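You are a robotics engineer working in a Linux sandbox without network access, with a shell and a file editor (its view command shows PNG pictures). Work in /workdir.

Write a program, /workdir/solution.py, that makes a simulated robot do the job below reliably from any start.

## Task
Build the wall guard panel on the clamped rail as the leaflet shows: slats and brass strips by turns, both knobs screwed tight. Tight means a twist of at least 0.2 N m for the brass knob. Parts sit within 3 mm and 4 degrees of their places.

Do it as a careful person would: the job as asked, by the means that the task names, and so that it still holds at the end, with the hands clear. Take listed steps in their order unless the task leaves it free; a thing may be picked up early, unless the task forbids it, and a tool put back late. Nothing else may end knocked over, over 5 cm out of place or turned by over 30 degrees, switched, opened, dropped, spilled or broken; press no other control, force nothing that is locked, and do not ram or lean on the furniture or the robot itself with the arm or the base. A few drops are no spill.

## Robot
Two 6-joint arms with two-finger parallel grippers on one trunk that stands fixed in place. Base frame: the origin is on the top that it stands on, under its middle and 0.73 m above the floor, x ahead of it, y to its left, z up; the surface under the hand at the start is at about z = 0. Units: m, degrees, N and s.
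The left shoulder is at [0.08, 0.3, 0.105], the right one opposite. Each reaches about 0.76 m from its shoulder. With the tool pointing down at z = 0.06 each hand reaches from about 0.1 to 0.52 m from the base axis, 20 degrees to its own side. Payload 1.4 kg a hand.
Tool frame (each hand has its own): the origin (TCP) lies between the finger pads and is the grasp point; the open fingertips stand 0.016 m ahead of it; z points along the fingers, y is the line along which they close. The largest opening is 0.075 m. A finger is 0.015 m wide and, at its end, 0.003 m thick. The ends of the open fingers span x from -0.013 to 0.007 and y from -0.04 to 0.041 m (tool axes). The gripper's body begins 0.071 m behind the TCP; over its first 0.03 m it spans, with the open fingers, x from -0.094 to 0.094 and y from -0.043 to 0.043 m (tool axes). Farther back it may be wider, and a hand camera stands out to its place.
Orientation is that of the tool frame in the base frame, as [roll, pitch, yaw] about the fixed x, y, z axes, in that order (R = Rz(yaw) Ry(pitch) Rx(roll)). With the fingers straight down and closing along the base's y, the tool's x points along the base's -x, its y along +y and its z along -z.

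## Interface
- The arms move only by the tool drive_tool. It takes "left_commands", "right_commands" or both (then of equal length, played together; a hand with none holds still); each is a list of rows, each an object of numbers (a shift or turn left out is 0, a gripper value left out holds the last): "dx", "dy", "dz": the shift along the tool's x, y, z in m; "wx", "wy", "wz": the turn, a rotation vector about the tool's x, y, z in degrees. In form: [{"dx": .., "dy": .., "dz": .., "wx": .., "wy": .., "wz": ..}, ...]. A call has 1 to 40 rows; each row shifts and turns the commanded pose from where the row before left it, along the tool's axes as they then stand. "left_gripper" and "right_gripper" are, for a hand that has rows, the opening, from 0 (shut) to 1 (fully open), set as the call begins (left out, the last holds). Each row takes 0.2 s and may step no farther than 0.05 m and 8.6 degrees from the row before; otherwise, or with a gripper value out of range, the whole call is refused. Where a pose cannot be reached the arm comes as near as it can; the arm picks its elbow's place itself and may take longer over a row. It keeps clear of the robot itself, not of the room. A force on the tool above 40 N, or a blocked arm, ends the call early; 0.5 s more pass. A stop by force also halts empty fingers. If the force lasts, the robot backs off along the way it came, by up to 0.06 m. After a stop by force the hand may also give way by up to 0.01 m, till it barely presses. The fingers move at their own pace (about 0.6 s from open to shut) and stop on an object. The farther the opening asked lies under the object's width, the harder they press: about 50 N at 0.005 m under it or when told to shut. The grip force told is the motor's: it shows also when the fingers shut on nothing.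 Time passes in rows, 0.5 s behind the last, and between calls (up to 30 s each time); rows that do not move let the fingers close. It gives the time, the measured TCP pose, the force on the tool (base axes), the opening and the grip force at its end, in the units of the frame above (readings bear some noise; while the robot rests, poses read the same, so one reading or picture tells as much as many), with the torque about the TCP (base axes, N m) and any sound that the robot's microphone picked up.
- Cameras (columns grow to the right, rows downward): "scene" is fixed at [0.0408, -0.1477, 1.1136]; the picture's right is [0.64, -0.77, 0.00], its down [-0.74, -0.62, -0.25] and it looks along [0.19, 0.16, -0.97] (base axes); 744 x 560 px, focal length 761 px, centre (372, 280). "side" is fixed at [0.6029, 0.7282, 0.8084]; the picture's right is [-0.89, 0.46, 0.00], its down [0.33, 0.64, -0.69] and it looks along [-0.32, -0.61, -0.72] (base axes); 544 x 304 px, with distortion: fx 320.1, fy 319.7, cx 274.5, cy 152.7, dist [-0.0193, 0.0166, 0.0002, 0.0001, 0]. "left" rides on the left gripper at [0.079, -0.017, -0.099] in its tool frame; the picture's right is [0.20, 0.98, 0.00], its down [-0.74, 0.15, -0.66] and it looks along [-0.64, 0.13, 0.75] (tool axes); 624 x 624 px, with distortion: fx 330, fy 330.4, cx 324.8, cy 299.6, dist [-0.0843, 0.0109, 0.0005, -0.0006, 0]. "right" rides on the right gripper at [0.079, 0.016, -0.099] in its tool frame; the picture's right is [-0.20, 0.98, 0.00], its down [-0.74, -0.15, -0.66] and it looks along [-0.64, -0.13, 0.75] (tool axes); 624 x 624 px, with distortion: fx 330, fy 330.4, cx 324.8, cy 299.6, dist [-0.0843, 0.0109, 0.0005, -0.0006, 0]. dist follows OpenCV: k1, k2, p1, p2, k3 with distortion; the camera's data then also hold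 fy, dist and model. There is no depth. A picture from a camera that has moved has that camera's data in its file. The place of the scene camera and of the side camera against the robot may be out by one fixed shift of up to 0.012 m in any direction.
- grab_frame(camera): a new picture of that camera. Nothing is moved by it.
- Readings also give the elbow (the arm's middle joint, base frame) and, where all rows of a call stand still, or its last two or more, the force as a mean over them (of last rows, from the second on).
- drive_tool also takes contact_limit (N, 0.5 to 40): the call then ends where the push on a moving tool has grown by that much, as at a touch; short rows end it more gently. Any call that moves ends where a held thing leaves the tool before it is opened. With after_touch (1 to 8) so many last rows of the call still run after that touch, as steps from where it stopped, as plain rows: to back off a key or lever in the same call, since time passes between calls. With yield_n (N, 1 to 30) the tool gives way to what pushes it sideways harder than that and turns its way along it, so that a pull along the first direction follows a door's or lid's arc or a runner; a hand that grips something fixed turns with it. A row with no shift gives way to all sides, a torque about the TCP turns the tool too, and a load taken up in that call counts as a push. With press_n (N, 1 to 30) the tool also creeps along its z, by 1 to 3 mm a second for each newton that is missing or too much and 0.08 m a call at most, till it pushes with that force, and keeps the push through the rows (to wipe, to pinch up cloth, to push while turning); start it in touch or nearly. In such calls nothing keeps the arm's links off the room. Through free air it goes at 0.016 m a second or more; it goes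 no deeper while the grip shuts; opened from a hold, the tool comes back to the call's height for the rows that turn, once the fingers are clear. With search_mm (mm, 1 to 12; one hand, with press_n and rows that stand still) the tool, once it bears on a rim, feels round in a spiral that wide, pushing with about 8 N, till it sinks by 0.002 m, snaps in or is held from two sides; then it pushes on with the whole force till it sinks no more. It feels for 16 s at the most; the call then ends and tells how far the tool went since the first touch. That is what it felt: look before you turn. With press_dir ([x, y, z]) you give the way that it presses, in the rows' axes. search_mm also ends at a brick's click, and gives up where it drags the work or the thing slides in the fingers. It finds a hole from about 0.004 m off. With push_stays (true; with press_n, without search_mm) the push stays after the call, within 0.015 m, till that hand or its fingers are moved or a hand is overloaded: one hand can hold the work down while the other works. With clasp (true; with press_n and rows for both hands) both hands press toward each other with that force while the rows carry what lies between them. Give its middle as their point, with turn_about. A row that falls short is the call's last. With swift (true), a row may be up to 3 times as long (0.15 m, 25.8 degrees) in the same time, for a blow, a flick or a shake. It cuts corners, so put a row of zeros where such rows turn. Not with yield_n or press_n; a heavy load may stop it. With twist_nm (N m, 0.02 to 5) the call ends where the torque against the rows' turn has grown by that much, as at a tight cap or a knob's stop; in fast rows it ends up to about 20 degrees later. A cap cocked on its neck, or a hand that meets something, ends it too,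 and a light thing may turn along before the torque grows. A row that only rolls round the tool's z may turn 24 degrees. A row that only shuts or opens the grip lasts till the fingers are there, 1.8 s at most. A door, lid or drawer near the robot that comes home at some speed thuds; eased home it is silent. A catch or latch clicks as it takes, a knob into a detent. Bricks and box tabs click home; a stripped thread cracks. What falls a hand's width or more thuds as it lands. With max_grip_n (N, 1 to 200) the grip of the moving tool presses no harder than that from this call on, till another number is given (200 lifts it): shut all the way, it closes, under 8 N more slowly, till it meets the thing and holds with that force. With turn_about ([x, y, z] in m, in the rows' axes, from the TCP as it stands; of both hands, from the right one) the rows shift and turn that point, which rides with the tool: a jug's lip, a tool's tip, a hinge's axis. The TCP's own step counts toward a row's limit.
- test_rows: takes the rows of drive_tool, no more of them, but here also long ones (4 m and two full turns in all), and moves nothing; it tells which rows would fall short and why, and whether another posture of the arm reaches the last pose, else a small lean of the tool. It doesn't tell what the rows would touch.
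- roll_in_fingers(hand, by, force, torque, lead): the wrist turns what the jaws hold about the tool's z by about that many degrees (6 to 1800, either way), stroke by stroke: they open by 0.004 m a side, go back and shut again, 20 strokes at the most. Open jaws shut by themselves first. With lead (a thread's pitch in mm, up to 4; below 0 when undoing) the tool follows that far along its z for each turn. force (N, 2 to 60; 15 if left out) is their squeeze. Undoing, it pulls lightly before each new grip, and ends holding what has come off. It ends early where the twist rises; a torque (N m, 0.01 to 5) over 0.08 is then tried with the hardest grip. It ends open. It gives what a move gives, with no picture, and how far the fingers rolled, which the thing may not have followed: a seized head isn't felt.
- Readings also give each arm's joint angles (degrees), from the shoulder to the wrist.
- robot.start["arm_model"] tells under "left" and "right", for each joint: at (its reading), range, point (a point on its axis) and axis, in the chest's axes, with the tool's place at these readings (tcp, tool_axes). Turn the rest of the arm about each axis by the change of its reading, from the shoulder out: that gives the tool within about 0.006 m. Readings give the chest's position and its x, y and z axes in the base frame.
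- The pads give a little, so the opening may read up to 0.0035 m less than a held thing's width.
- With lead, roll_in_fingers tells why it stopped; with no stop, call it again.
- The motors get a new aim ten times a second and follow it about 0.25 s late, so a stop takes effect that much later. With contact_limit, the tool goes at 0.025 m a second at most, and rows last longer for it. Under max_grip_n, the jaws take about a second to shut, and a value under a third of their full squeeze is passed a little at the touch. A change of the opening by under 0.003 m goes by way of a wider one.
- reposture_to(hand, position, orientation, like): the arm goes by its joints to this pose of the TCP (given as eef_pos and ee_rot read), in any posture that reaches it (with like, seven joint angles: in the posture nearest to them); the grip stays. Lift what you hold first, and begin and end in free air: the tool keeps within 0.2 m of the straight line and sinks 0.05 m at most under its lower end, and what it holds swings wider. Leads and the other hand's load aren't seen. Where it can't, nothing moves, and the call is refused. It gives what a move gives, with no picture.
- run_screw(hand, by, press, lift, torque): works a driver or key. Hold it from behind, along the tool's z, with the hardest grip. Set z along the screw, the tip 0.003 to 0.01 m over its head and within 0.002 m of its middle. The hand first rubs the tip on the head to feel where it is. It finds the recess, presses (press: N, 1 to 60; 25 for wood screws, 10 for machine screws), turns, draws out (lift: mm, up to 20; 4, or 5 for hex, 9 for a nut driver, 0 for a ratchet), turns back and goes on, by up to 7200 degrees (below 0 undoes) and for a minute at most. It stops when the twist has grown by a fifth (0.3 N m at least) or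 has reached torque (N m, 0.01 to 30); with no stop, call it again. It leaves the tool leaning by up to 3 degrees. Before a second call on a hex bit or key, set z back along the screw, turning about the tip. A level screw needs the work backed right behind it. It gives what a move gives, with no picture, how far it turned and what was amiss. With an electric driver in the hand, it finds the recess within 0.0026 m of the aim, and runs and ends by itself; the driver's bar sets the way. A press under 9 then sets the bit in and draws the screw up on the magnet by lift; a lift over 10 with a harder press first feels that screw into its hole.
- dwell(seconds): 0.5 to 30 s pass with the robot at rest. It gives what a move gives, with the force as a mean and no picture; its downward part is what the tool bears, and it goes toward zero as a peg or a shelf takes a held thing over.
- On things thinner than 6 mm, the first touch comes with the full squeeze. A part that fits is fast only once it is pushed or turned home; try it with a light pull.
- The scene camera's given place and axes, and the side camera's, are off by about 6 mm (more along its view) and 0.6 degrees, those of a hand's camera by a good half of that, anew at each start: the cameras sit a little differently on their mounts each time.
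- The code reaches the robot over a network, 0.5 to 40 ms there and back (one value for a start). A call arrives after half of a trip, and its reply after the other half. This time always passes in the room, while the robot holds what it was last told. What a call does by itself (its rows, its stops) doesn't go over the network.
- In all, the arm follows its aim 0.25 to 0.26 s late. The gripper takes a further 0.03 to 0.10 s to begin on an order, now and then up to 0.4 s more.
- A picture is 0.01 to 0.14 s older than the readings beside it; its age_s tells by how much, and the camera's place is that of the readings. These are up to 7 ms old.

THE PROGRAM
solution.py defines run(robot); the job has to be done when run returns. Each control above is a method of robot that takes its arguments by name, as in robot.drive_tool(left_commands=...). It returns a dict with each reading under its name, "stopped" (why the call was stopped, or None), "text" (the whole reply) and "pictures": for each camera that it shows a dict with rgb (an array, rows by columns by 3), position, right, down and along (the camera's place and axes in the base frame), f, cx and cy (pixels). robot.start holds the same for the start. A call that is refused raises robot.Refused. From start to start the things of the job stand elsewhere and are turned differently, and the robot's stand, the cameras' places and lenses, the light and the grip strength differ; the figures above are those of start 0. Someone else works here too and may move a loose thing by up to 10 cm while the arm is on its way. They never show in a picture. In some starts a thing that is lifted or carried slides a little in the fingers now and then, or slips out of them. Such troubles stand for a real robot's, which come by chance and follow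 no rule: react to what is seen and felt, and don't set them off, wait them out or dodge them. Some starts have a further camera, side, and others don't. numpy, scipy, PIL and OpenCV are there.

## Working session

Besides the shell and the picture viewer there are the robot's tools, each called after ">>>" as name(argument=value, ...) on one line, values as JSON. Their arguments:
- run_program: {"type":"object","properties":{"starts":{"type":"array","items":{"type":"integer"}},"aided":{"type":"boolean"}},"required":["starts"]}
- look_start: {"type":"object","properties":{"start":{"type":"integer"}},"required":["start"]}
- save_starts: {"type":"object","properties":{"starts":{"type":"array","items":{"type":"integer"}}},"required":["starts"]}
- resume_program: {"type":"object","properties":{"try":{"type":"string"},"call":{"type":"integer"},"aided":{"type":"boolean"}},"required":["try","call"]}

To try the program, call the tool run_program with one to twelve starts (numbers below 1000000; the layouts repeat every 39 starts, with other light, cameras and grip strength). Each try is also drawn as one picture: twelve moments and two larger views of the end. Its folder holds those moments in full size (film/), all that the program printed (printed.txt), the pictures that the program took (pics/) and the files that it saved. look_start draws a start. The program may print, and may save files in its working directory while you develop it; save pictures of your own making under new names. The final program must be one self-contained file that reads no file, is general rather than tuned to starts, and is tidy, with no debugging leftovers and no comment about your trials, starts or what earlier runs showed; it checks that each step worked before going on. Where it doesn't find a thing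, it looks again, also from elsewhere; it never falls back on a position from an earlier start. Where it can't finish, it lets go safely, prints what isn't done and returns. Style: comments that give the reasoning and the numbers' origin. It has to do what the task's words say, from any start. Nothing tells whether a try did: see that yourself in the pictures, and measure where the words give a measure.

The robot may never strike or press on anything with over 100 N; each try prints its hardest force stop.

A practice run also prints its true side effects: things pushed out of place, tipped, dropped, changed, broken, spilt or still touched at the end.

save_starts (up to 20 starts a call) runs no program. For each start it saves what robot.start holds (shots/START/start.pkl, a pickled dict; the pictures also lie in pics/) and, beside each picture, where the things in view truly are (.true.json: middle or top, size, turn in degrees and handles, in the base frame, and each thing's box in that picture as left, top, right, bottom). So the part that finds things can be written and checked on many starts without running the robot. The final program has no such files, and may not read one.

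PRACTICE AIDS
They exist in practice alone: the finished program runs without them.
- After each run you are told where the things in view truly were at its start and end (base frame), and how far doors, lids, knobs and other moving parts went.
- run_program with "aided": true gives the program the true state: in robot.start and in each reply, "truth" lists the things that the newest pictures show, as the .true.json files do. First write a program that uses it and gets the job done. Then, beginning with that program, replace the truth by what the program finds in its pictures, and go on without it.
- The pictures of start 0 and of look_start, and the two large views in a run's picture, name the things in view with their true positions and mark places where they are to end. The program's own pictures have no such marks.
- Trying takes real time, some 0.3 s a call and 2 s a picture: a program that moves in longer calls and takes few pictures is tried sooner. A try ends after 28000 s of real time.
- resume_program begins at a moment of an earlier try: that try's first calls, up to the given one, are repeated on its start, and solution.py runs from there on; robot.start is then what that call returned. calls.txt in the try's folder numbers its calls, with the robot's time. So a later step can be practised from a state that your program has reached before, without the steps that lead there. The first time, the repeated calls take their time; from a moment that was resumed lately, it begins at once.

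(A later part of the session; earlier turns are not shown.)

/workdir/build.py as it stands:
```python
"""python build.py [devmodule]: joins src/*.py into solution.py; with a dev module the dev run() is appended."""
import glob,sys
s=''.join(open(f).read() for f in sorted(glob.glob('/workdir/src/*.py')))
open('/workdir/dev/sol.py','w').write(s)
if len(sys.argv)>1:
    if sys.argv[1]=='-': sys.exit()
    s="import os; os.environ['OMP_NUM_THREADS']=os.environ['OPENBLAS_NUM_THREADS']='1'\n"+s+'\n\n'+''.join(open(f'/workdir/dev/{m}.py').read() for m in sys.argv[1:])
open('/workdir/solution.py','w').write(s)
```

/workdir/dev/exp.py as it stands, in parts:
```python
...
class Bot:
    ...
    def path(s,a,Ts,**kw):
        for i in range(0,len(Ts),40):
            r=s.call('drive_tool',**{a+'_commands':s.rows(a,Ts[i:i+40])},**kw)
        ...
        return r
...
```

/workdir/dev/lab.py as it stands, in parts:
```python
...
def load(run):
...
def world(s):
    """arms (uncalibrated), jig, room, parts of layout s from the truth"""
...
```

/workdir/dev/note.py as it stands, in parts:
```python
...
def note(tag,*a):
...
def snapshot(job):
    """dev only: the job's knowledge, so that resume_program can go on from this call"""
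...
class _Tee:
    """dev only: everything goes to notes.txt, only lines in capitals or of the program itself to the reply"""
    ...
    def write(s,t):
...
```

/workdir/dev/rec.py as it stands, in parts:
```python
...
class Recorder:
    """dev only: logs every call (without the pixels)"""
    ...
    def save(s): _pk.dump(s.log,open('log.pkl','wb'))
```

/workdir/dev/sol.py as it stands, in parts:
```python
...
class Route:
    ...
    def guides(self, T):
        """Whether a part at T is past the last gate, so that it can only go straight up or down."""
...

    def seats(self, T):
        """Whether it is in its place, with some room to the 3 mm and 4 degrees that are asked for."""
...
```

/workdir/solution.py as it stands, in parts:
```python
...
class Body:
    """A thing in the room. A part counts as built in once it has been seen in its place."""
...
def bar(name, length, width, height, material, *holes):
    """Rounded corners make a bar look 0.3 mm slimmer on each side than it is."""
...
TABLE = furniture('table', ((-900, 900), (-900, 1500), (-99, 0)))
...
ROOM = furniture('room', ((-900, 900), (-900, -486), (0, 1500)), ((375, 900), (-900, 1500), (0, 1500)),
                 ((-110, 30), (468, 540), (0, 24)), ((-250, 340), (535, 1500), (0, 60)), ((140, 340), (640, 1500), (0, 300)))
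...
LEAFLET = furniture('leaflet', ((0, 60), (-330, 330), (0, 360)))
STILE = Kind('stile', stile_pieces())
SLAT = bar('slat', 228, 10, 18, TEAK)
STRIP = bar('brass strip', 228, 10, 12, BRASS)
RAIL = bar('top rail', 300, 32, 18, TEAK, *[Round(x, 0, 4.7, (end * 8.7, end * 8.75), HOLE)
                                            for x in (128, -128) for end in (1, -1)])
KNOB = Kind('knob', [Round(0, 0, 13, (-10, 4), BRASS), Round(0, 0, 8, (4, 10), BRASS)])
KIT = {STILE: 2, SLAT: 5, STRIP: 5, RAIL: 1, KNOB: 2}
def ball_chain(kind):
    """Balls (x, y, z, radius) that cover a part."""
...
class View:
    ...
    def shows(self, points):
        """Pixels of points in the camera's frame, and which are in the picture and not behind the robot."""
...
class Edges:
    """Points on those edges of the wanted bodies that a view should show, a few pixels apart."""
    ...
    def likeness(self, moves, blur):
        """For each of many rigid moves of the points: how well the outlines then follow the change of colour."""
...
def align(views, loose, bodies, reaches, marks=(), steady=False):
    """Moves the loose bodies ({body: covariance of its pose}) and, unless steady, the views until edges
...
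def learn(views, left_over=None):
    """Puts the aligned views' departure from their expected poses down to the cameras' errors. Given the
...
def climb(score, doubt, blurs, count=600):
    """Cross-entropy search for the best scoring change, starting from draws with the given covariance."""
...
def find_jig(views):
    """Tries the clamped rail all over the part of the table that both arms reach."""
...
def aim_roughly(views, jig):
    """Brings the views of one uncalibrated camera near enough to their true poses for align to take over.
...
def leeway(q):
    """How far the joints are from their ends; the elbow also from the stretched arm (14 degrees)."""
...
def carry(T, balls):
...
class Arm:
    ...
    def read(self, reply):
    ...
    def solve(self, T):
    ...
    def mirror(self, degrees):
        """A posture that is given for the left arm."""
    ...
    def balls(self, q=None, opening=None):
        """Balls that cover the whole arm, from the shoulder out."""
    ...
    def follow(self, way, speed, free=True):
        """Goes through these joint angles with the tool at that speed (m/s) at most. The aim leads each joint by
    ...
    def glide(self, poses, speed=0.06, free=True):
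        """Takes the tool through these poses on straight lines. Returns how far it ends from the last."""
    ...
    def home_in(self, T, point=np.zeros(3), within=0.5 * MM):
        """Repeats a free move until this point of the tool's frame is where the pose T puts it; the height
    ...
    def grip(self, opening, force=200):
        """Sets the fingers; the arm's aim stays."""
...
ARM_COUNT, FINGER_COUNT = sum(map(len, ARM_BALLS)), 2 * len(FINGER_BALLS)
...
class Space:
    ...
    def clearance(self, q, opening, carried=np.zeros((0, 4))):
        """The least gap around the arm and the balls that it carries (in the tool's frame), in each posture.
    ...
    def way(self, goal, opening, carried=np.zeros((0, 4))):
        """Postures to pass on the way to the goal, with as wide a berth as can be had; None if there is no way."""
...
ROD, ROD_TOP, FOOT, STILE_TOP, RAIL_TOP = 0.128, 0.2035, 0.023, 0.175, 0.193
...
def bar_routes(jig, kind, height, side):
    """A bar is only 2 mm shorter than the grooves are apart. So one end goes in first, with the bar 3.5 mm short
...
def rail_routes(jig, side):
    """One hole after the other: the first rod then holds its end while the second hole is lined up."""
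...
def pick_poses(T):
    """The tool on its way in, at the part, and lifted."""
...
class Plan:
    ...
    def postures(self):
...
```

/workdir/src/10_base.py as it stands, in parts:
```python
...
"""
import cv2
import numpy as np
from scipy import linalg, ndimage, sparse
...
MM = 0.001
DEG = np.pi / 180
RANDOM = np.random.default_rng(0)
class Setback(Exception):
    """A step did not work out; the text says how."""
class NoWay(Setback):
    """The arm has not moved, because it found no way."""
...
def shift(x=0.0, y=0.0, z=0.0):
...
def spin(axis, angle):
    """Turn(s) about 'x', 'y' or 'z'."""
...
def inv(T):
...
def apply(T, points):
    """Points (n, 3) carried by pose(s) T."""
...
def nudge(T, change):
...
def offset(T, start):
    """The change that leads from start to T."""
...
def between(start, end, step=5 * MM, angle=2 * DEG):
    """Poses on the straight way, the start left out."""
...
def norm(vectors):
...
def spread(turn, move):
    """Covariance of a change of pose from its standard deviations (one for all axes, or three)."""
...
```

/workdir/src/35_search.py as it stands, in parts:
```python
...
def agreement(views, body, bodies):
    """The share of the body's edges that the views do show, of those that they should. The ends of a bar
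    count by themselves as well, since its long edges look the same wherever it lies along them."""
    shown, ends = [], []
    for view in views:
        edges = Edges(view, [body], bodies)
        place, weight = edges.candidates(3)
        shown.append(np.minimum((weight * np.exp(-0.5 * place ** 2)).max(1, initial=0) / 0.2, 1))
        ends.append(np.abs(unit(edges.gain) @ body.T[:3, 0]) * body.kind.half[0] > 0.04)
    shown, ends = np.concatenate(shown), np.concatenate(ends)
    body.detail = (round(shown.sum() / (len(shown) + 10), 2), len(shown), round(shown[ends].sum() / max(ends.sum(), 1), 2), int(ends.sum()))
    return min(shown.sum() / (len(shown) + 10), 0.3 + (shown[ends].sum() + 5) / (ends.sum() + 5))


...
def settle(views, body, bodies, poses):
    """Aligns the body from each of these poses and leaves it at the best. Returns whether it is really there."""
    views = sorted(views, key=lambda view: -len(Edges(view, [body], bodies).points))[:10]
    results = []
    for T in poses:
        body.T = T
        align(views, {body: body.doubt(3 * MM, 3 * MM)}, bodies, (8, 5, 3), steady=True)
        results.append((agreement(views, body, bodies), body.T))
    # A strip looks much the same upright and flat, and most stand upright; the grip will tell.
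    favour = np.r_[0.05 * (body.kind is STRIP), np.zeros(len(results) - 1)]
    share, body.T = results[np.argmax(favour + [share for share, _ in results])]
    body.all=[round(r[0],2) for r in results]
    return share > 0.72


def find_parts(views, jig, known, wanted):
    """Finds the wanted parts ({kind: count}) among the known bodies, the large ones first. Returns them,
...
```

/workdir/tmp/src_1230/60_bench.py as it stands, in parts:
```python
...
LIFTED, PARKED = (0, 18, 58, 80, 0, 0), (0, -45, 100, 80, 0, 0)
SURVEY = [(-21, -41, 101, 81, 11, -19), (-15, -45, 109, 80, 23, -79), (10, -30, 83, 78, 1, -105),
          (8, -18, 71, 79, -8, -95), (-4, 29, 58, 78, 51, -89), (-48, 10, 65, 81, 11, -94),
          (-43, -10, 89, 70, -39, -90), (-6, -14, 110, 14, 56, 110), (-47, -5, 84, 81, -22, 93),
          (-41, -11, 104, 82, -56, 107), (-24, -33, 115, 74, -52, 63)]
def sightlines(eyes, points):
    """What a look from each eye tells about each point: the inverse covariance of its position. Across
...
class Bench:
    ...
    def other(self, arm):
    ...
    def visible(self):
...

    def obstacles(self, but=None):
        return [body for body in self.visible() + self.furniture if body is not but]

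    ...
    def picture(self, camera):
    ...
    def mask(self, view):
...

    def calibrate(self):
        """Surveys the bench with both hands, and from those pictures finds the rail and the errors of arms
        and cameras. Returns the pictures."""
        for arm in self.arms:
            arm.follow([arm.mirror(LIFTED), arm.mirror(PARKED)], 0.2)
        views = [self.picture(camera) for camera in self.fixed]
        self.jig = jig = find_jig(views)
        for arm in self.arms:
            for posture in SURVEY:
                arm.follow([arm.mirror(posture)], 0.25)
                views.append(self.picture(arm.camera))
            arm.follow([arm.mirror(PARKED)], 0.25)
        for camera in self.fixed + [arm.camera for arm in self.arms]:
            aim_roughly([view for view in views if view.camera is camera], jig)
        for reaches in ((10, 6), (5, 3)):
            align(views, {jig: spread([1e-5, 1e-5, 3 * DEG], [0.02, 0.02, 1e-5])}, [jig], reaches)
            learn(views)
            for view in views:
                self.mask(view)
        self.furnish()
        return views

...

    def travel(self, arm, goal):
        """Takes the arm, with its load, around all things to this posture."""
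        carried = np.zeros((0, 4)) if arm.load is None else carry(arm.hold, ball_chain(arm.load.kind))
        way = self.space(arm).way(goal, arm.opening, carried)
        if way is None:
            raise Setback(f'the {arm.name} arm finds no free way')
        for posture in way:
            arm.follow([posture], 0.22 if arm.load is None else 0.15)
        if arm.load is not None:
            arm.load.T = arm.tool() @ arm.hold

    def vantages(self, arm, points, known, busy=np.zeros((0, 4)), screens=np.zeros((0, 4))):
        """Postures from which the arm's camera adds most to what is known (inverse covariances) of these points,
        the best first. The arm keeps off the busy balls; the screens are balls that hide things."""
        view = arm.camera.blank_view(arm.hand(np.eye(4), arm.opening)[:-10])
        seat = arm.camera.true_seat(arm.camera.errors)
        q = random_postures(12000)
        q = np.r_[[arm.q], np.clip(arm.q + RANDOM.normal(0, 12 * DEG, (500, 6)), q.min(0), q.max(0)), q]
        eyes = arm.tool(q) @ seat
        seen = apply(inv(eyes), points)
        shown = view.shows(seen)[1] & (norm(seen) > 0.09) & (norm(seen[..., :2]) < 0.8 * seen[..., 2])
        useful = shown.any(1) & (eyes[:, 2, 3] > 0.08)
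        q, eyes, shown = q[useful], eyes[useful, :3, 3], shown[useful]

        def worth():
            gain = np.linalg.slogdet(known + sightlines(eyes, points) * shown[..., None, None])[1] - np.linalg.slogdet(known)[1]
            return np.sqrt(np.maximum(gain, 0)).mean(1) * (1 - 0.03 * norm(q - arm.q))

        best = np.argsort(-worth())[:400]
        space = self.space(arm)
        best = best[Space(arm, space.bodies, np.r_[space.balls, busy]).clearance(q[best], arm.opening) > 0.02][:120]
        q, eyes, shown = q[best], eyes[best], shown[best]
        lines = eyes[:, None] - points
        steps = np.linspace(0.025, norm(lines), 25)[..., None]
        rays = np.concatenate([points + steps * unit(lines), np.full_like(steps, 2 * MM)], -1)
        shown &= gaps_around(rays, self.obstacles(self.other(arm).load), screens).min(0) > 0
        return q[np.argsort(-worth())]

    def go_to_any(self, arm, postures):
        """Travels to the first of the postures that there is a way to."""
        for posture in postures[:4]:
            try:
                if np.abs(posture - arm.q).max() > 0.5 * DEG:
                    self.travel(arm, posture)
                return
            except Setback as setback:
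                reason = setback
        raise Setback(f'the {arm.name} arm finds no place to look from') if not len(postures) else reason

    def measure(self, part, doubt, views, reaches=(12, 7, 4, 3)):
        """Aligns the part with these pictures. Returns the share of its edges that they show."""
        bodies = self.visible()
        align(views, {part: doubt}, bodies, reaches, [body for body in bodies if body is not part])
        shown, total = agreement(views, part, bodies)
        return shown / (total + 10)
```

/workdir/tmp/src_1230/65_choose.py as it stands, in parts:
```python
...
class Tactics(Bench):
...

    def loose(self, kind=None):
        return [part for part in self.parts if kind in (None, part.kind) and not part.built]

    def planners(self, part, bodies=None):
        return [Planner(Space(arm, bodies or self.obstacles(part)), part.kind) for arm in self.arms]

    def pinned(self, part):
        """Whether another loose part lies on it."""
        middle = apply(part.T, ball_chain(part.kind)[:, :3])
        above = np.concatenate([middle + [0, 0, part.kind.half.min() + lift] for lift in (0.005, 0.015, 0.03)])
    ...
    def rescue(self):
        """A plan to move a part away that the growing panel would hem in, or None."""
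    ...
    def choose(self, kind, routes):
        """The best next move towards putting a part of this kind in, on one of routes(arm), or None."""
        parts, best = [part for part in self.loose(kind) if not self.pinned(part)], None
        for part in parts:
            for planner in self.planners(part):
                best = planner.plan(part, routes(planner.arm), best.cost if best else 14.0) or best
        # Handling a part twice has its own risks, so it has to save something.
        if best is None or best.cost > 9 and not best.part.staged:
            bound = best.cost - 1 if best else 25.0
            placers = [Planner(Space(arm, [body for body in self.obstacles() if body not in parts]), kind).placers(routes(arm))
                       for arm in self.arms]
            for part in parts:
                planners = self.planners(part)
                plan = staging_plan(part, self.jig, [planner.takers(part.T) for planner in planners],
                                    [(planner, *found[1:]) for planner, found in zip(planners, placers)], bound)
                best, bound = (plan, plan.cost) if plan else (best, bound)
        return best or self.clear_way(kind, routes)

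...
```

```bash
cd /workdir && python - <<'E'
def sub(f,a,b,n=1):
    s=open(f).read(); assert s.count(a)>=1,(f,a); open(f,'w').write(s.replace(a,b) if n==0 else s.replace(a,b,n))
f='src/60_bench.py'
sub(f,'''    def obstacles(self, but=None):''','''    def loose(self, kind=None):
        return [part for part in self.parts if kind in (None, part.kind) and not part.built]

    def missing(self):
        """How many parts of which kinds have no known place."""
        counts = {kind: count - sum(part.kind is kind for part in self.parts) for kind, count in KIT.items()}
        return {kind: count for kind, count in counts.items() if count > 0}

    def obstacles(self, but=None):''')
sub('src/65_choose.py','''    def loose(self, kind=None):
        return [part for part in self.parts if kind in (None, part.kind) and not part.built]

''','')
sub('src/65_choose.py','''        parts, best = [part for part in self.loose(kind) if not self.pinned(part)], None
''','''        parts, best = [part for part in self.loose(kind) if not self.pinned(part)], None
        # One that hangs in its guides comes first, and can only go on as it is turned.
        for part in self.loose(kind):
            for planner in self.planners(part):
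                if ways := [route for route in routes(planner.arm) if route.guides(part.T)]:
                    parts, best = [part], planner.plan(part, ways, best.cost if best else 25.0) or best
        if best:
            return best
''')
s=open(f).read()
a=s.index('    def calibrate(self):'); b=s.index('    def travel(self')
s=s[:a]+'''    def survey(self):
        """Pictures of the whole bench from all cameras. The arms begin and end parked."""
        views = [self.picture(camera) for camera in self.fixed]
        for arm in self.arms:
            for posture in SURVEY:
                arm.follow([arm.mirror(posture)], 0.25)
                views.append(self.picture(arm.camera))
            arm.follow([arm.mirror(PARKED)], 0.25)
        return views

    def begin(self):
        """Finds the rail, the errors of arms and cameras, and the parts."""
        for arm in self.arms:
            arm.follow([arm.mirror(LIFTED), arm.mirror(PARKED)], 0.2)
        views = self.survey()
        self.jig = jig = find_jig(views[:len(self.fixed)])
        for camera in self.fixed + [arm.camera for arm in self.arms]:
            aim_roughly([view for view in views if view.camera is camera], jig)
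        for reaches in ((10, 6), (5, 3)):
            align(views, {jig: spread([1e-5, 1e-5, 3 * DEG], [0.02, 0.02, 1e-5])}, [jig], reaches)
            learn(views)
            for view in views:
                self.mask(view)
        self.furnish()
        self.search(views)
        # With the parts as further landmarks, the calibration gets its final form.
        for reaches in ((5, 3), (3,)):
            left_over = align(views, {part: part.doubt(2 * MM, 2 * MM) for part in self.parts}, self.visible(), reaches, [jig])
            learn(views, left_over if len(reaches) == 1 else None)

    def furnish(self):
        """The leaflet leans back from a line 115 mm behind the rail."""
        T = self.jig.T
        self.furniture = [Body(TABLE, T), Body(ROOM, T), Body(LEAFLET, T @ shift(0.115) @ spin('y', 35 * DEG))]

    def placed(self, views):
        """The views, aligned with all that is known."""
        if views:
            align(views, {}, self.visible(), (5, 3), self.visible())
        return views

    def look_again(self, hints=()):
        """Surveys the bench anew, and searches for the parts that are no longer where they were."""
        for arm in self.arms:
            self.park(arm)
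        views = self.placed(self.survey())
        gone = [part for part in self.loose() if not settle(views, part, self.visible(), [part.T])]
        note('again', *[(part.kind.name, part.detail) for part in gone], '|', *[part.detail for part in self.loose()])
        self.parts = [part for part in self.parts if part not in gone]
        self.search(views, list(hints) + gone)

    def search(self, views, hints=()):
        """Looks for the missing parts, first at the hinted places. While that leaves some, it takes more pictures."""
        for looks_left in (2, 1, 0):
            for hint in hints:
                part = Body(hint.kind, hint.T)
                if part.kind in self.missing() and settle(views, part, self.visible() + [part], [part.T]):
                    self.parts.append(part)
            found, doubtful = find_parts(views, self.jig, self.visible(), self.missing()) if self.missing() else ([], [])
            self.parts += found
            note('found', len(self.parts), *[(p.kind.name, (p.T[:3, 3] * 1000).round().tolist(), p.all, p.detail) for p in found], len(doubtful))
            if not self.missing() or not looks_left:
                return
            spots = apply(self.jig.T, RANDOM.uniform([-0.3, -0.42, 0.01], [0.12, 0.42, 0.01], (12, 3)))
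            for body in doubtful + [hint for hint in hints if hint.kind in self.missing()]:
                spots = np.r_[spots, apply(body.T, body.kind.corners)]
            views += self.placed(self.look_closer(spots))

    def look_closer(self, spots):
        """Some pictures of these spots from new directions. The hands stay above any part that is not known."""
        views = []
        for arm in self.arms:
            known = np.eye(3) / 0.01 ** 2
            for _ in range(3):
                try:
                    self.go_to_any(arm, self.vantages(arm, spots, known, floor=0.17))
                except NoWay:
                    break
                views.append(view := self.picture(arm.camera))
                known = known + sightlines(view.T[:3, 3], spots) * view.shows(apply(inv(view.T), spots))[1][:, None, None]
            self.park(arm)
        return views

    def park(self, arm):
        self.go_to_any(arm, [arm.mirror(PARKED)] * 2)

'''+s[b:]
open(f,'w').write(s)
sub(f,"raise Setback(f'the {arm.name} arm finds no free way')","raise NoWay(f'the {arm.name} arm finds no free way')")
sub(f,"screens=np.zeros((0, 4))):","screens=np.zeros((0, 4)), floor=0.0):")
sub(f,'''the best first. The arm keeps off the busy balls; the screens are balls that hide things."""''','''the best first. The arm keeps off the busy balls and its fingertips above the floor; the screens are
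        balls that hide things."""''')
sub(f,"useful = shown.any(1) & (eyes[:, 2, 3] > 0.08)","useful = shown.any(1) & (eyes[:, 2, 3] > floor + 0.08) & (arm.tool(q)[:, 2, 3] > floor + 0.03)")
s=open(f).read()
a=s.index('    def go_to_any(self')
s=s[:a]+'''    def go_to_any(self, arm, postures):
        """Travels to the first of the postures that there is a way to."""
        for posture in postures[:4]:
            with suppress(NoWay):
                if np.abs(posture - arm.q).max() > 0.5 * DEG:
                    self.travel(arm, posture)
                return
        raise NoWay(f'the {arm.name} arm finds no free way')

    def measure(self, part, doubt, views):
        """Aligns the part with these pictures, searching more widely if at first they do not agree with it.
        Returns whether they show it; if not, its pose stays as it was."""
        bodies, start = self.visible(), part.T
        marks = [body for body in bodies if body is not part]
        for widely in (False, True):
            if widely:
                edges = [Edges(view, [part], bodies) for view in views]
                part.T = nudge(start, climb(lambda draws, blur: sum(e.likeness(nudge(start, draws) @ inv(start), blur) for e in edges),
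                                            9 * doubt, np.geomspace(9, 2.5, 10), 400))
            align(views, {part: doubt}, bodies, (12, 7, 4, 3), marks)
            if agreement(views, part, bodies) > 0.66:
                return True
            note('wide', part.detail, offset(part.T, start), views)
            part.T = start
        return False
'''
open(f,'w').write(s)
sub('src/10_base.py','import cv2\n','from contextlib import suppress\n\nimport cv2\n')
sub('src/35_search.py','''    share, body.T = results[np.argmax(favour + [share for share, _ in results])]
    body.all=[round(r[0],2) for r in results]
    return share > 0.72
''','''    share, T = results[np.argmax(favour + [share for share, _ in results])]
    body.all=[round(float(r[0]),2) for r in results]
    body.T = T if share > 0.72 else poses[0]
    return share > 0.72
''')
sub('src/35_search.py',"body.detail = (round(shown.sum() / (len(shown) + 10), 2), len(shown), round(shown[ends].sum() / max(ends.sum(), 1), 2), int(ends.sum()))",
 "body.detail = f'{shown.sum() / (len(shown) + 10):.2f}/{len(shown)} e{shown[ends].sum() / max(ends.sum(), 1):.2f}/{ends.sum()}'")
E
cat > src/70_job.py <<'E'


# ------------------------------------------------------------------------------- handling a part

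PAD_GIVE = 0.85 * MM        # what the opening reads less than the width of a gripped part


class Hands(Tactics):
    """Carries out a plan."""

    def post_observer(self, plan):
        """Puts the idle arm where it is out of the way and sees the part as it goes in."""
        arm, route = plan.arm, plan.route
        points = apply(route.poses[0], route.marks)
        hover = arm.solve(route.poses[0] @ plan.grasp)
        eye = (arm.tool(hover) @ arm.camera.seat)[:3, 3]
        known = np.diag(np.array([4, 4, 1.5]) ** -2.0) / MM ** 2 + 0.1 * sightlines(eye, points)
        busy = np.concatenate([arm.balls(plan.postures(), plan.opening)[:, ::2].reshape(-1, 4),
                               carry(np.r_[route.poses, [plan.part.T]], ball_chain(plan.part.kind)).reshape(-1, 4)])
        observer = self.other(arm)
        self.go_to_any(observer, self.vantages(observer, points, known, busy, arm.balls(hover, plan.width)))

    def take(self, plan):
        """Checks from just above that the part is still there, and grips it. Returns whether it holds it."""
        arm, part = plan.arm, plan.part
        arm.grip(plan.opening)
        self.travel(arm, plan.postures()[0])
        before = part.T
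        views = [self.picture(arm.camera)]
        seen = self.measure(part, spread([0.3 * DEG, 0.3 * DEG, 1.5 * DEG], [2 * MM, 2 * MM, 0.5 * MM]), views)
        note('take', plan, part.detail, offset(part.T, before), views)
        if not seen or norm(part.T[:3, 3] - before[:3, 3]) > 6 * MM:
            raise Setback(f'the {part.kind.name} is not where it was')
        learn(views)
        poses = pick_poses(part.T @ plan.grasp)
        arm.glide(poses[:2])
        arm.home_in(poses[2], MM, 1.5 * MM)
        arm.grip(0)
        note('grip', arm)
        arm.load, arm.hold, plan.origin = part, inv(arm.tool()) @ part.T, part.T
        width = arm.opening + PAD_GIVE
        if abs(width - plan.width) < (MM if part.kind is STRIP else 3 * MM):
            return True
        self.let_go(arm, max(width, plan.width))
        if part.kind is not STRIP or abs(width + plan.width - 2 * STRIP.half[1:].sum()) > MM:
            raise Setback(f'the fingers do not find the {part.kind.name}')
        part.T = part.T @ spin('x', 90 * DEG)       # it lies on its other face
        return False

    def bring(self, arm, T):
        """Takes the load to the pose T by way of a roomier place; if need be, the other arm steps aside."""
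        tool, carried = T @ inv(arm.hold), carry(arm.hold, ball_chain(arm.load.kind))
        ways = [arm.solve(np.r_[[start], between(start, tool)]) for start in
                shift([0, -0.025, -0.035, 0, 0], 0, [0.03, 0.025, 0, 0.012, 0]) @ tool]
        gaps = [(self.space(arm).clearance(way, arm.opening, carried), way[0]) for way in ways if leeway(way).min() > 0]
        goals = [goal for gap, goal in sorted(gaps, key=lambda pair: -pair[0][0]) if gap.min() > min(gap[-1] - MM, 3 * MM)]
        try:
            self.go_to_any(arm, goals)
        except NoWay:
            observer, post = self.other(arm), self.other(arm).q
            self.park(observer)
            self.go_to_any(arm, goals)
            self.travel(observer, post)
        arm.glide([tool])

    def measure_load(self, arm):
        """Finds how the part sits in the fingers, from the hand's own camera and the others."""
        views = [self.picture(camera) for camera in (arm.camera, self.other(arm).camera, self.fixed[0])]
        part, tool = arm.load, arm.tool()
        part.T = before = tool @ arm.hold
        # Between the pads it can slide, and turn about the line of closing, far more than anything else.
        to_part = linalg.block_diag(tool[:3, :3], tool[:3, :3])
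        to_part[3:, :3] = np.cross(tool[:3, :3].T, part.T[:3, 3] - tool[:3, 3]).T
        doubt = to_part @ spread(np.array([1, 4, 1]) * DEG, np.array([4, 1.5, 4]) * MM) @ to_part.T
        seen = self.measure(part, doubt, views)
        note('load', arm, part.detail, offset(part.T, before), views)
        if not seen:
            raise Setback(f'the {part.kind.name} is not seen in the fingers')
        arm.hold = inv(tool) @ part.T

    def line_up(self, arm, T, marks):
        """Measures and corrects until the marks of the held part are where the pose T puts them."""
        for _ in range(4):
            self.measure_load(arm)
            miss = apply(arm.load.T, marks) - apply(T, marks)
            arm.home_in(T @ inv(arm.hold), 0.6 * MM, 2.5 * MM, apply(arm.hold, marks))
            note('lined', apply(arm.tool() @ arm.hold, marks) - apply(T, marks), 'from', miss)
            if norm(miss * [1, 1, 0.5]).max() < 3 * MM:
                return

    def enter(self, arm, route, aside):
        """Takes the part through the route's gates, aiming so far aside. The wrist is soft, so a mark that
        misses its hole just stays up on the rim. Returns whether all went in."""
        start, poses = 0, shift(*aside) @ route.poses
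        for number, gate in enumerate(route.gates):
            self.line_up(arm, poses[start], route.marks[number:])
            for T in poses[start + 1:gate + 1]:
                note('entry', arm.glide([T @ inv(arm.hold)], 0.02, free=False), arm)
            self.measure_load(arm)
            miss = route.miss(arm.load.T, gate)[:None if gate == route.gates[-1] else 1]
            note('in', miss)
            if norm(miss[:, :2]).max() > 4.5 * MM or miss[:, 2].max() > 6 * MM:
                return False
            start = gate
        return True

    def lower(self, arm, plan):
        """Takes the part down its guides, in steps that grow while it follows. Where it hangs, it is lifted a
        little and tried a bit to one side, since the wrist is too soft to slide it under load. Returns
        whether it is far enough down to be let go."""
        route = plan.route

        def height(number):
            return route.miss(arm.tool() @ arm.hold, number)[:, 2].max()

        if arm.load.kind is STILE:
            arm.grip(0, 7)      # held lightly, it can swivel in the fingers instead of wedging on the rod
        stride, stalls, lever = 0.012, 0, max(arm.load.kind.half[0], 0.04)
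        while stalls < 7 and (left := height(plan.last)) > (7 if stalls else 3) * MM:
            aside = RANDOM.uniform(-2.5, 2.5, 6) * MM * [0, 0, 1 / lever, 1, 1, 0] * (stalls > 0)
            heights = [left + 2 * MM] * (stalls > 0) + [max(left - stride, -2 * MM)]
            lag = arm.glide(shift(z=heights) @ nudge(route.poses[plan.last], aside) @ inv(arm.hold), 0.04, free=False)
            note('down', lag, arm, height(plan.last) / MM + 0.04, stalls)
            follows = left - height(plan.last) > 0.3 * min(stride, left)
            stride, stalls = (min(1.6 * stride, 0.03), 0) if follows else (0.012, stalls + 1)
        return stalls < 7 or height(route.gates[-1]) < -4 * MM

    def insert(self, arm, plan):
        """Tries until the part goes in, each time a little more beside the aim, in case that is off."""
        route = plan.route
        for attempt in range(7):
            if self.enter(arm, route, RANDOM.normal(0, 0.25 * MM * attempt, 2)) and self.lower(arm, plan):
                return
            arm.grip(0)
            arm.glide([route.poses[0] @ inv(arm.hold)], 0.03, free=False)
        raise Setback(f'the {arm.load.kind.name} does not go in')

    def set_down(self, arm, T):
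        arm.home_in(shift(z=5 * MM) @ T @ inv(arm.hold), 1.5 * MM, 3 * MM)
        note('set', arm.glide([T @ inv(arm.hold)], 0.02, free=False), arm)

    def let_go(self, arm, width):
        """Opens the fingers as far as there is room, and draws the hand away, straight back or straight up."""
        tool, space = arm.tool(), self.space(arm)
        openings = width + np.array([10, 7, 3.5]) * MM
        arm.grip(openings[np.argmax(np.minimum(space.clearance(np.tile(arm.q, (3, 1)), openings), MM))])
        arm.load = None
        ends = [tool @ shift(z=-0.05), shift(z=max(0.04, 0.195 - tool[2, 3])) @ tool, shift(z=0.03) @ tool]
        ways = [arm.solve(between(tool, end)) for end in ends]
        gaps = [self.space(arm).clearance(way, arm.opening) if leeway(way).min() > 0 else -np.ones(1) for way in ways]
        arm.glide([ends[np.argmax([2 * gap.min() + gap[-1] for gap in gaps])]], 0.06)

    def release(self, plan):
        """Lets go, and looks whether the part is at the end of its route or has stayed higher up."""
        arm, part, route = plan.arm, plan.part, plan.route
        places = [route.poses[-1], arm.tool() @ arm.hold]
        part.T, part.staged = places[0], True
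        self.let_go(arm, plan.width)
        views = [self.picture(camera) for camera in (arm.camera, self.other(arm).camera)]
        for part.T in places:
            seen = self.measure(part, part.doubt(2 * MM, 2 * MM), views)
            note('seat', arm, part.detail, offset(part.T, route.poses[-1]), views)
            if seen:
                return
        raise Setback(f'the {part.kind.name} is not seen where it was put')

    def carry_out(self, plan):
        arm, part, route = plan.arm, plan.part, plan.route
        self.post_observer(plan)
        if not self.take(plan):
            return
        if route.guides(part.T):
            self.lower(arm, plan)
        else:
            arm.glide(pick_poses(arm.tool())[3:])
            self.bring(arm, route.poses[0])
            if route.builds:
                self.insert(arm, plan)
            else:
                self.measure_load(arm)
                self.set_down(arm, route.poses[-1])
        self.release(plan)

    def free_hand(self, plan):
        """After a setback: puts the part back where it came from, unless it is in its guides or has slipped out."""
        arm = plan.arm
        arm.grip(0)
        if arm.opening > plan.width / 2 and not plan.route.guides(arm.tool() @ arm.hold):
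            with suppress(NoWay):
                arm.glide([shift(z=0.015) @ arm.tool()], 0.03, free=False)
            self.bring(arm, shift(z=0.045) @ plan.origin)
            self.set_down(arm, plan.origin)
        plan.part.T = plan.origin
        self.let_go(arm, plan.width)


# -------------------------------------------------------------------------------------- the job

class Job(Hands):
    """The steps of the leaflet."""

    plan = None

    def built(self, *kinds):
        return [part for part in self.parts if part.built and part.kind in kinds]

    def next_step(self):
        """The kind of part that is due, and routes(arm), its ways in; None when the panel is finished."""
        def on_free_rods(kind, routes):
            taken = [np.sign((inv(self.jig.T) @ part.T)[1, 3]) for part in self.built(kind)]
            return kind, lambda arm: [route for side in (1, -1) if side not in taken for route in routes(self.jig, side)]

        bars = self.built(SLAT, STRIP)
        if len(self.built(STILE)) < KIT[STILE]:
            return on_free_rods(STILE, stile_routes)
        if len(bars) < KIT[SLAT] + KIT[STRIP]:
            kind, height = (SLAT, STRIP)[len(bars) % 2], FOOT + sum(2 * bar.kind.half[2] for bar in bars)
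            return kind, lambda arm: bar_routes(self.jig, kind, height, arm.side)
        if not self.built(RAIL):
            return RAIL, lambda arm: rail_routes(self.jig, arm.side)
        if len(self.built(KNOB)) < KIT[KNOB]:
            return on_free_rods(KNOB, knob_routes)
        return None

    def advance(self, kind, routes):
        """Ticks the step off if its part is seen in its place; else makes the next move towards that."""
        for part in self.loose(kind):
            if any(route.seats(part.T) for route in routes(self.arms[0])):
                part.built = True
                if kind is STILE and self.missing():        # a stile that lay on its side may have hidden something
                    self.look_again()
                return
        if not self.loose(kind):
            raise Setback(f'no {kind.name} is found')
        self.plan = (None if self.built(SLAT) else self.rescue()) or self.choose(kind, routes)
        if self.plan is None:
            raise Setback(f'there is no way to put a {kind.name} in')
        self.carry_out(self.plan)

    def recover(self):
        """Gets back to empty hands and to knowing where everything is. A part that slipped may be in its place."""
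        if self.plan and self.plan.arm.load:
            self.free_hand(self.plan)
        self.look_again([Body(self.plan.part.kind, self.plan.route.poses[-1])] if self.plan else [])
E
cat > dev/x2.py <<'E'
def drive_job(job,robot,stop=lambda step:False,limit=8):
    upset=False; setbacks=0
    for _ in range(90):
        try:
            if upset: job.recover(); upset=False; snapshot(job)
            step=job.next_step()
            if step is None or stop(step): break
            job.advance(*step); snapshot(job); robot.save()
        except Setback as e:
            print('SETBACK',robot.n,e); upset=True; setbacks+=1; robot.save()
            if setbacks>limit: break
def run(robot):
    global JOB
    import sys,resource
    sys.stdout=_Tee()
    robot=Recorder(robot); JOB=job=Job(robot)
    try:
        job.begin(); snapshot(job)
        if int(os.getcwd().split('start')[-1]) in SHORT:
            drive_job(job,robot,lambda step:step[0] is SLAT)
            for _ in range(3):
                if not job.built(RAIL): job.advance(RAIL,lambda arm:rail_routes(job.jig,arm.side)); snapshot(job)
        else: drive_job(job,robot,lambda step:step[0] is KNOB)
    except Setback as e: print('SETBACK',e)
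    finally: robot.save(); print('END',robot.n,robot.now,robot.npic,round(_tm.process_time()),resource.getrusage(0).ru_maxrss//1000,'MB'); sys.stdout=sys.stdout.out
SHORT=(19,4)
E
python build.py rec note x2 && cat > tmp/s1.py <<'E'
import sys; sys.path.insert(0,'/workdir/dev')
from lab import *
arms,jig,room,P=world(0)
for arm in arms:
    Q=np.array([arm.mirror(p) for p in [PARKED]+SURVEY+[PARKED]])
    W=np.concatenate([np.linspace(a,b,20) for a,b in zip(Q,Q[1:])])
    B=arm.balls(W,0.075)[:,ARM_COUNT:]; print((B[...,2]-B[...,3]).min(1).reshape(-1,20).min(1))
E
python tmp/s1.py; (time python tmp/p1.py 8 38 17) > tmp/p1a.txt 2>&1 &
(time python tmp/p1.py 21 27 31 32 25) > tmp/p1b.txt 2>&1 &
sleep 1; python -m pyflakes solution.py 2>&1 | head
```

```text
[0.24 0.23 0.24 0.34 0.22 0.22 0.23 0.22 0.22 0.23 0.23 0.22]
[0.24 0.23 0.24 0.34 0.22 0.22 0.23 0.22 0.22 0.23 0.23 0.22]
python3.13: No module named pyflakes
```

```bash
cd /workdir && python - <<'E'
def sub(f,a,b,n=1):
    s=open(f).read(); assert s.count(a)>=1,(f,a); open(f,'w').write(s.replace(a,b) if n==0 else s.replace(a,b,n))
sub('src/60_bench.py','''            for posture in SURVEY:
                arm.follow([arm.mirror(posture)], 0.25)
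                views.append(self.picture(arm.camera))
            arm.follow([arm.mirror(PARKED)], 0.25)
        return views
''','''            for posture in map(arm.mirror, SURVEY + [PARKED]):
                if self.jig is None:
                    arm.follow([posture], 0.25)
                elif self.space(arm).clearance(posture, arm.opening) > 0.01:
                    with suppress(NoWay):
                        self.travel(arm, posture)
                views.append(self.picture(arm.camera))
        return views
''')
E
python build.py rec note x2
```

```text
(no output)
```

>>> run_program(starts=[19])

```text
start 19: the program ran to its end; ended at 368 s after 171 calls; force stops 0; side effects: panel top is still touched; picture: runs/015_start19/film.png
truly, at the start (base frame, m): grooved stile middle [0.422, -0.147, 0.076], turned 91.0 degrees; grooved stile middle [0.405, -0.041, 0.076], turned -60.0 degrees; teak slat middle [0.297, 0.36, 0.009], turned 8.0 degrees; brass strip middle [0.256, -0.157, 0.006], turned 89.0 degrees; teak slat middle [0.305, 0.252, 0.015], turned 0.0 degrees; brass strip middle [0.305, -0.308, 0.012], turned 0.0 degrees; teak slat middle [0.305, 0.215, 0.015], turned 0.0 degrees; brass strip middle [0.305, -0.345, 0.012], turned 0.0 degrees; teak slat middle [0.305, 0.178, 0.015], turned 0.0 degrees; brass strip middle [0.305, -0.382, 0.012], turned 0.0 degrees; teak slat middle [0.311, 0.109, 0.009], turned -1.0 degrees; brass strip middle [0.367, -0.44, 0.006], turned -4.0 degrees; top rail middle [0.084, -0.049, 0.009], turned -89.0 degrees; brass knob middle [0.186, 0.02, 0.014], turned 127.0 degrees; brass knob middle [0.186, -0.068, 0.014], turned -16.0 degrees; plate nut middle [0.325, 0.415, 0.01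], turned 90.0 degrees
truly, at the end (base frame, m): grooved stile middle [0.325, -0.19, 0.1], turned 89.0 degrees; grooved stile middle [0.325, 0.06, 0.1], turned -89.0 degrees; teak slat middle [0.297, 0.36, 0.009], turned 8.0 degrees; brass strip middle [0.256, -0.157, 0.006], turned 89.0 degrees; teak slat middle [0.305, 0.252, 0.015], turned 0.0 degrees; brass strip middle [0.305, -0.308, 0.012], turned 0.0 degrees; teak slat middle [0.305, 0.215, 0.015], turned 0.0 degrees; brass strip middle [0.305, -0.345, 0.012], turned 0.0 degrees; teak slat middle [0.305, 0.178, 0.015], turned 0.0 degrees; brass strip middle [0.305, -0.382, 0.012], turned 0.0 degrees; teak slat middle [0.311, 0.109, 0.009], turned -1.0 degrees; brass strip middle [0.367, -0.44, 0.006], turned -4.0 degrees; top rail middle [0.303, -0.064, 0.234], turned -94.0 degrees; brass knob middle [0.186, 0.02, 0.014], turned 127.0 degrees; brass knob middle [0.186, -0.068, 0.014], turned -16.0 degrees; leaflet middle [0.555, -0.026, 0.133], turned -88.0 degrees
   ! right hand out of reach, approached as far as the arm can row 1 (row 1: the arm would meet the robot's body; short by 0.003 m and 0.0 degrees)
   ! right hand out of reach, approached as far as the arm can row 16 (row 16: joint 4 at its end (1 is at the shoulder); short by 0.004 m and 0.0 degrees)
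SETBACK the top rail is not seen in the fingers
END 171 368.2 57 66 456 MB
```

```bash
cd /workdir; cut -c1-220 runs/015_start19/notes.txt; cat tmp/p1a.txt tmp/p1b.txt; ls runs/015_start19/*.jpg | tail -8
```

```text
  52  111s found 15 ('top rail', [78.0, -47.0, 9.0], [0.98, 0.62], '0.62/677 e0.70/63') ('stile', [417.0, -145.0, 75.0], [0.68, 0.63, 0.66, 0.95, 0.72, 0.53, 0.62, 0.56, 0.65, 0.78, 0.64, 0.49], '0.49/1338 e0.00/0') ('st
SNAP 52
  58  161s take  stile [81. 24. 75.] r1.0(t60/60 u4 w36 fall0) 0.94/180 e0.00/0 [ 0.   0.1 -0.3  0.7  0.7 -0.4] r1.7
  63  170s grip  r w35.3 g57 F[-0.4 -0.1  0.2]
  70  183s load  r w35.3 g58 F[ 0.3 -0.5 -0.7] 0.87/253 e0.00/0 [ 0.2  0.4  0.1 -0.6  1.8 -0.2] r0.7 l0.9 s0.2
  72  187s lined [ 0.5 -0.1 -0. ] from [-2.8  3.6 -1.1]
  75  187s load  r w35.3 g58 F[ 0.8  0.5 -0.9] 0.87/248 e0.00/0 [-0.1 -0.3 -0.3 -0.4  0.5 -0.4] r1.3 l0.9 s0.9
  77  191s lined [ 0.2 -0.5  0.1] from [-0.1  0.5 -0. ]
  78  194s entry [ 0.1 -0.1  0.1  0.2 -0.4  0.7] r w35.3 g58 F[-0.2  1.2  0.1]
  81  194s load  r w35.3 g58 F[-0.2  1.2  0.1] 0.89/253 e0.00/0 [ 0.   0.3 -0.   0.7 -0.8  0.2] r0.6 l0.8 s1.3
  81  194s in    [ 0.2 -0.8  1.7]
  83  198s down  [ 0.2  0.  -0.2  0.2 -0.4  1. ] r w35.7 g8 F[-0.1  0.7 -1.3] 158.45 0
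  84  200s down  [-0.   0.1 -0.1  0.3  0.6  0.1] r w35.7 g9 F[0.4 0.3 1. ] 139.31 0
  85  203s down  [-0.   0.1 -0.2  0.4  0.6 -0.4] r w35.7 g9 F[ 0.   0.5 -0.3] 108.88 0
  86  205s down  [ 0.2  0.  -0.1  0.1  0.3  0.8] r w35.7 g9 F[ 0.   0.1 -0.4] 79.73 0
  87  208s down  [ 0.5 -0.2 -0.1  0.7 -0.   2.9] r w35.7 g9 F[ 0.2 -0.3 -1. ] 52.69 0
  88  211s down  [ 0.2 -0.2 -0.1  0.7  0.4  1.6] r w35.7 g9 F[-0.3 -0.6 -0.6] 24.32 0
  89  213s down  [ 0.3 -0.2  0.   0.4  1.2  4. ] r w35.7 g9 F[ 0.2 -0.3 -0.9] 2.03 0
  93  217s seat  r w46.0 g0 F[-0.1  0.1  0. ] 0.96/299 e0.00/0 [0.1 0.3 0.7 0.2 0.  0.5] r1.7 l0.8
SNAP 93
SNAP 93
 100  242s take  stile [ 97. -83.  75.] l1.2(t66/66 u13 w28 fall0) 0.91/406 e0.00/0 [ 0.   0.  -0.  -0.3 -0.5 -0.3] l1.5
 108  255s grip  l w27.7 g58 F[ 0.  -0.4  0.2]
 115  269s load  l w27.7 g58 F[-0.6  0.2 -0.2] 0.93/778 e0.00/0 [ 0.2 -0.2  0.  -1.4 -0.9  1.6] l1.2 r0.5 s3.8
 121  278s lined [ 0.7  0.6 -0.6] from [-1.9  0.5  0.6]
 122  282s entry [-1.7 -1.1 -0.   1.3 -0.4 13.5] l w27.7 g58 F[-0.5 -0.1 -0.4]
 125  282s load  l w27.7 g58 F[-0.5 -0.1 -0.4] 0.91/774 e0.00/0 [-0.1 -0.   0.3  0.4  0.2 -0.2] l1.0 r0.4 s2.7
 125  282s in    [ 4.3 -2.7 13.4]
 130  286s load  l w27.7 g58 F[-1.7  0.9 -1.6] 0.91/772 e0.00/0 [-0.   0.   0.2  1.2  0.5 -0.4] l0.9 r0.2 s4.1
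 136  296s lined [-0.1  0.1  2.8] from [ 2.1 -0.6  3. ]
 137  300s entry [-0.  -0.  -0.2 -0.4  0.2 -2.3] l w27.7 g58 F[-0.3 -0.2 -1.3]
 140  300s load  l w27.7 g58 F[-0.3 -0.2 -1.3] 0.93/745 e0.00/0 [ 0.1  0.1  0.  -0.3  0.1 -0.6] l1.1 r0.4 s3.0
 140  300s in    [-0.4  0.2 -3.2]
 142  304s down  [ 0.  -0.1 -0.2 -0.4 -0.2 -1.6] l w28.1 g8 F[ 0.6 -0.9 -0.5] 153.52 0
 143  306s down  [-0.  -0.1 -0.2 -0.4 -0.1 -1.2] l w28.1 g7 F[ 0.2 -0.4 -0.9] 133.17 0
 144  309s down  [-0.2 -0.3 -0.3 -0.5 -0.8  1.9] l w28.1 g7 F[ 0.2 -0.8 -1. ] 105.13 0
 145  311s down  [-0.2 -0.4 -0.2  0.1 -0.3  1.6] l w28.1 g8 F[-0.3 -0.3 -1. ] 76.74 0
 146  314s down  [-0.4 -0.5  0.  -0.  -0.6  1.7] l w27.7 g7 F[ 1.  -0.9 -0.7] 48.49 0
 147  317s down  [-1.2 -0.9  0.  -0.7 -1.6  7.1] l w27.7 g8 F[-0.1 -0.7 -0.4] 25.89 0
 148  319s down  [-0.8 -0.4  0.   0.4 -1.   4.2] l w27.7 g7 F[ 0.  -0.8 -0.8] 2.42 0
 152  323s seat  l w38.0 g0 F[-0.1 -0.4  0.3] 0.96/471 e0.00/0 [-0.1  0.   1.   0.4  0.4  0.2] l2.2 r0.2
SNAP 152
SNAP 152
 157  341s take  top rail [-241.   16.    9.] r2.5(t30/30 u1 w32 fall0) 0.95/207 e1.00/24 [-0.1 -0.  -0.   0.3  0.1  0.1] r1.0
   ! right hand out of reach, approached as far as the arm can row 1 (row 1: the arm would meet the robot's body; short by 0.003 m and 0.0 degrees)
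 165  359s grip  r w31.5 g58 F[0.5 0.6 0.4]
   ! right hand out of reach, approached as far as the arm can row 16 (row 16: joint 4 at its end (1 is at the shoulder); short by 0.004 m and 0.0 degrees)
 171  368s wide  0.38/469 e0.37/96 [ 0.7  0.  -0.6 -1.1  0.1  3.2] r1.6 l1.2 s1.8
 171  368s wide  0.50/485 e0.50/108 [19.1 -0.9 -6.9  5.6 21.6  1.8] r1.6 l1.1 s5.8
 171  368s load  r w31.2 g57 F[-3.  -0.3  0.3] 0.50/485 e0.50/108 [0. 0. 0. 0. 0. 0.] r1.6 l1.1 s5.8
SETBACK the top rail is not seen in the fingers
END 171 368.2 57 66 456 MB
8 [0.425, -0.015] {EARLY knob [-36.  39.  10.] l6.3(t12/12 u1 w26)} r1.4(t72/72 u14 w28) l1.9(t84/84 u45 w36) 
    l3.9(t48/48 u70 w10 fall3) {slatl7.1(t6/6 u72 w18)} {knobr5.4(t30/30 u1 w26)} {top railr3.8(t0/0 u0 w32)} {slatl3.6(t0/0 u0 w10)} {slatl3.6(t0/0 u0 w10)} --[brass strip [   5. -176.    6.] [  -6. -243.   12.] [ -20. -280.   12.] [ -20. -317.   12.] [  67. -401.    6.]] r3.8(t42/42 u62 w10) r8.8(t36/36 u52 w10 fall40) l4.2(t0/90 u0 w18 fall9) r5.8(t36/36 u47 w10 fall13) l2.8(t36/36 u47 w10 fall3) r3.8(t36/36 u22 w10 fall3) l2.9(t36/36 u10 w10) r4.2(t36/36 u2 w10 fall3) 
    r3.4(t42/42 u11 w32) r3.3(t30/30 u1 w26) l3.5(t36/36 u1 w26) t187
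38 [0.425, -0.015] {EARLY knob [ 40. 104.  10.] l5.9(t6/6 u1 w26)} r1.0(t60/60 u2 w36) {stiler1.9(t30/30 u7 w36)} l1.0(t60/60 u2 w36) 
    l3.1(t48/48 u79 w10 fall3) {slatl4.6(t6/6 u48 w10)} {knobl5.4(t30/30 u1 w26)} {top railr3.8(t0/0 u0 w32)} {slatl3.6(t0/0 u0 w10)} {slatl4.1(t0/0 u0 w10)} --[brass strip [  41. -387.    6.] [ -20. -280.   12.] [ -20. -243.   12.] [ -20. -317.   12.] [ -20. -206.   12.]] r3.8(t42/42 u62 w10) r9.0(t36/36 u46 w10 fall48) r3.8(t42/42 u62 w10) r5.8(t36/36 u47 w10 fall13) l3.2(t36/36 u50 w10) r3.8(t36/36 u22 w10 fall3) l2.9(t36/36 u10 w10) r2.9(t36/36 u2 w10 fall3) 
    r3.4(t42/42 u11 w32) r3.3(t30/30 u1 w26) l3.5(t36/36 u1 w26) t165
17 [0.425, -0.065] l1.0(t66/66 u2 w36) {stiler1.9(t36/36 u6 w28)} r1.0(t66/66 u2 w36) 
    {slatl5.5(t0/0 u0 w10)} r3.6(t36/36 u62 w10) r5.9(t36/36 u58 w10) {slatl5.5(t0/0 u0 w10)} r3.6(t42/42 u70 w10) r5.9(t36/36 u58 w10) l5.7(t36/36 u47 w10 fall32) r5.9(t36/36 u58 w10) l3.5(t36/36 u50 w10) r4.1(t36/36 u17 w10 fall6) l2.4(t42/42 u18 w10) r6.8(t24/90 u37 w12 fall8) 
    r3.8(t36/36 u31 w32) r3.4(t30/30 u1 w26) l3.6(t36/36 u1 w26) t63

real	7m27.387s
user	6m40.678s
sys	0m15.677s
21 [0.425, 0.035] l1.0(t60/60 u2 w36) l1.3(t1/84 u14 w36) 
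    l2.9(t42/42 u65 w10 fall3) {brass stripr9.9(t0/0 u0 w10)} l7.4(t36/36 u58 w10) l3.6(t42/42 u70 w10) r8.7(t36/36 u52 w10 fall40) l3.7(t42/42 u62 w10) r5.7(t36/36 u47 w10 fall13) l2.8(t36/36 u47 w10 fall3) r4.0(t36/36 u22 w10 fall3) l2.3(t48/48 u25 w10 fall3) r5.0(t36/36 u12 w10 fall3) 
    l3.5(t42/42 u11 w32) l3.3(t30/30 u1 w26) --[knob ] t54
27 [0.425, 0.035] l1.0(t60/60 u2 w36) r1.0(t60/60 u6 w28) 
    l2.9(t48/48 u71 w10 fall3) {brass stripr9.9(t0/0 u0 w10)} l7.4(t36/36 u58 w10) l2.9(t48/48 u65 w10 fall3) r8.7(t36/36 u52 w10 fall40) l3.7(t42/42 u62 w10) r5.7(t36/36 u47 w10 fall13) l3.5(t36/36 u50 w10) r5.3(t36/36 u22 w10 fall3) l4.2(t0/90 u0 w18 fall9) {brass stripr6.9(t0/0 u0 w10)} l4.2(t36/36 u2 w10 fall3) 
    l3.5(t42/42 u11 w32) l3.0(t30/30 u1 w26) r3.5(t36/36 u1 w26) t68
31 [0.425, 0.035] l1.2(t72/72 u1 w36) r1.9(t90/90 u60 w36) 
    l3.7(t42/42 u70 w10) r7.3(t48/48 u63 w10) l3.7(t42/42 u62 w10) r9.0(t36/36 u46 w10 fall48) l3.7(t42/42 u62 w10) r5.7(t36/36 u47 w10 fall13) l2.8(t36/36 u47 w10 fall3) l5.2(t36/36 u22 w10 fall3) l3.5(t42/42 u58 w10) {brass stripr7.2(t0/0 u10 w10)} l4.1(t24/24 u2 w10) 
    l3.5(t42/42 u11 w32) l3.3(t30/30 u1 w26) r4.1(t36/36 u1 w26) t31
32 [0.425, 0.035] r1.0(t60/60 u2 w36) {stiler4.1(t36/36 u50 w28)} l1.0(t60/60 u2 w36) 
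    l3.7(t42/42 u70 w10) r6.3(t0/90 u20 w12 fall18) l3.7(t42/42 u62 w10) r9.0(t36/36 u46 w10 fall48) l3.7(t42/42 u62 w10) r5.7(t36/36 u47 w10 fall13) l2.8(t36/36 u47 w10 fall3) r5.3(t36/36 u22 w10 fall3) l3.0(t42/42 u26 w10) r5.0(t36/36 u12 w10 fall3) 
    l3.5(t42/42 u11 w32) l3.3(t30/30 u1 w26) {knobl8.2(t18/18 u1 w26)} r3.5(t36/36 u1 w26) t25
25 [0.425, 0.035] {stiler1.9(t36/36 u10 w36)} r1.0(t60/60 u2 w36) r1.6(t90/90 u45 w36) 
    l3.7(t42/42 u70 w10) r6.1(t48/48 u64 w10 fall3) l3.7(t42/42 u62 w10) l7.4(t36/36 u58 w10) l5.7(t36/36 u47 w10 fall32) r5.7(t36/36 u47 w10 fall13) l3.5(t36/36 u50 w10) r4.0(t36/36 u22 w10 fall3) l3.1(t42/42 u34 w10) r5.0(t36/36 u12 w10 fall3) 
    l3.2(t30/30 u1 w32) l3.1(t30/30 u1 w26) r3.2(t36/36 u1 w26) t25

real	3m55.362s
user	3m15.520s
sys	0m7.818s
runs/015_start19/n0115_load.jpg
runs/015_start19/n0125_load.jpg
runs/015_start19/n0130_load.jpg
runs/015_start19/n0140_load.jpg
runs/015_start19/n0152_seat.jpg
runs/015_start19/n0157_take.jpg
runs/015_start19/n0171_load.jpg
runs/015_start19/n0171_wide.jpg
```

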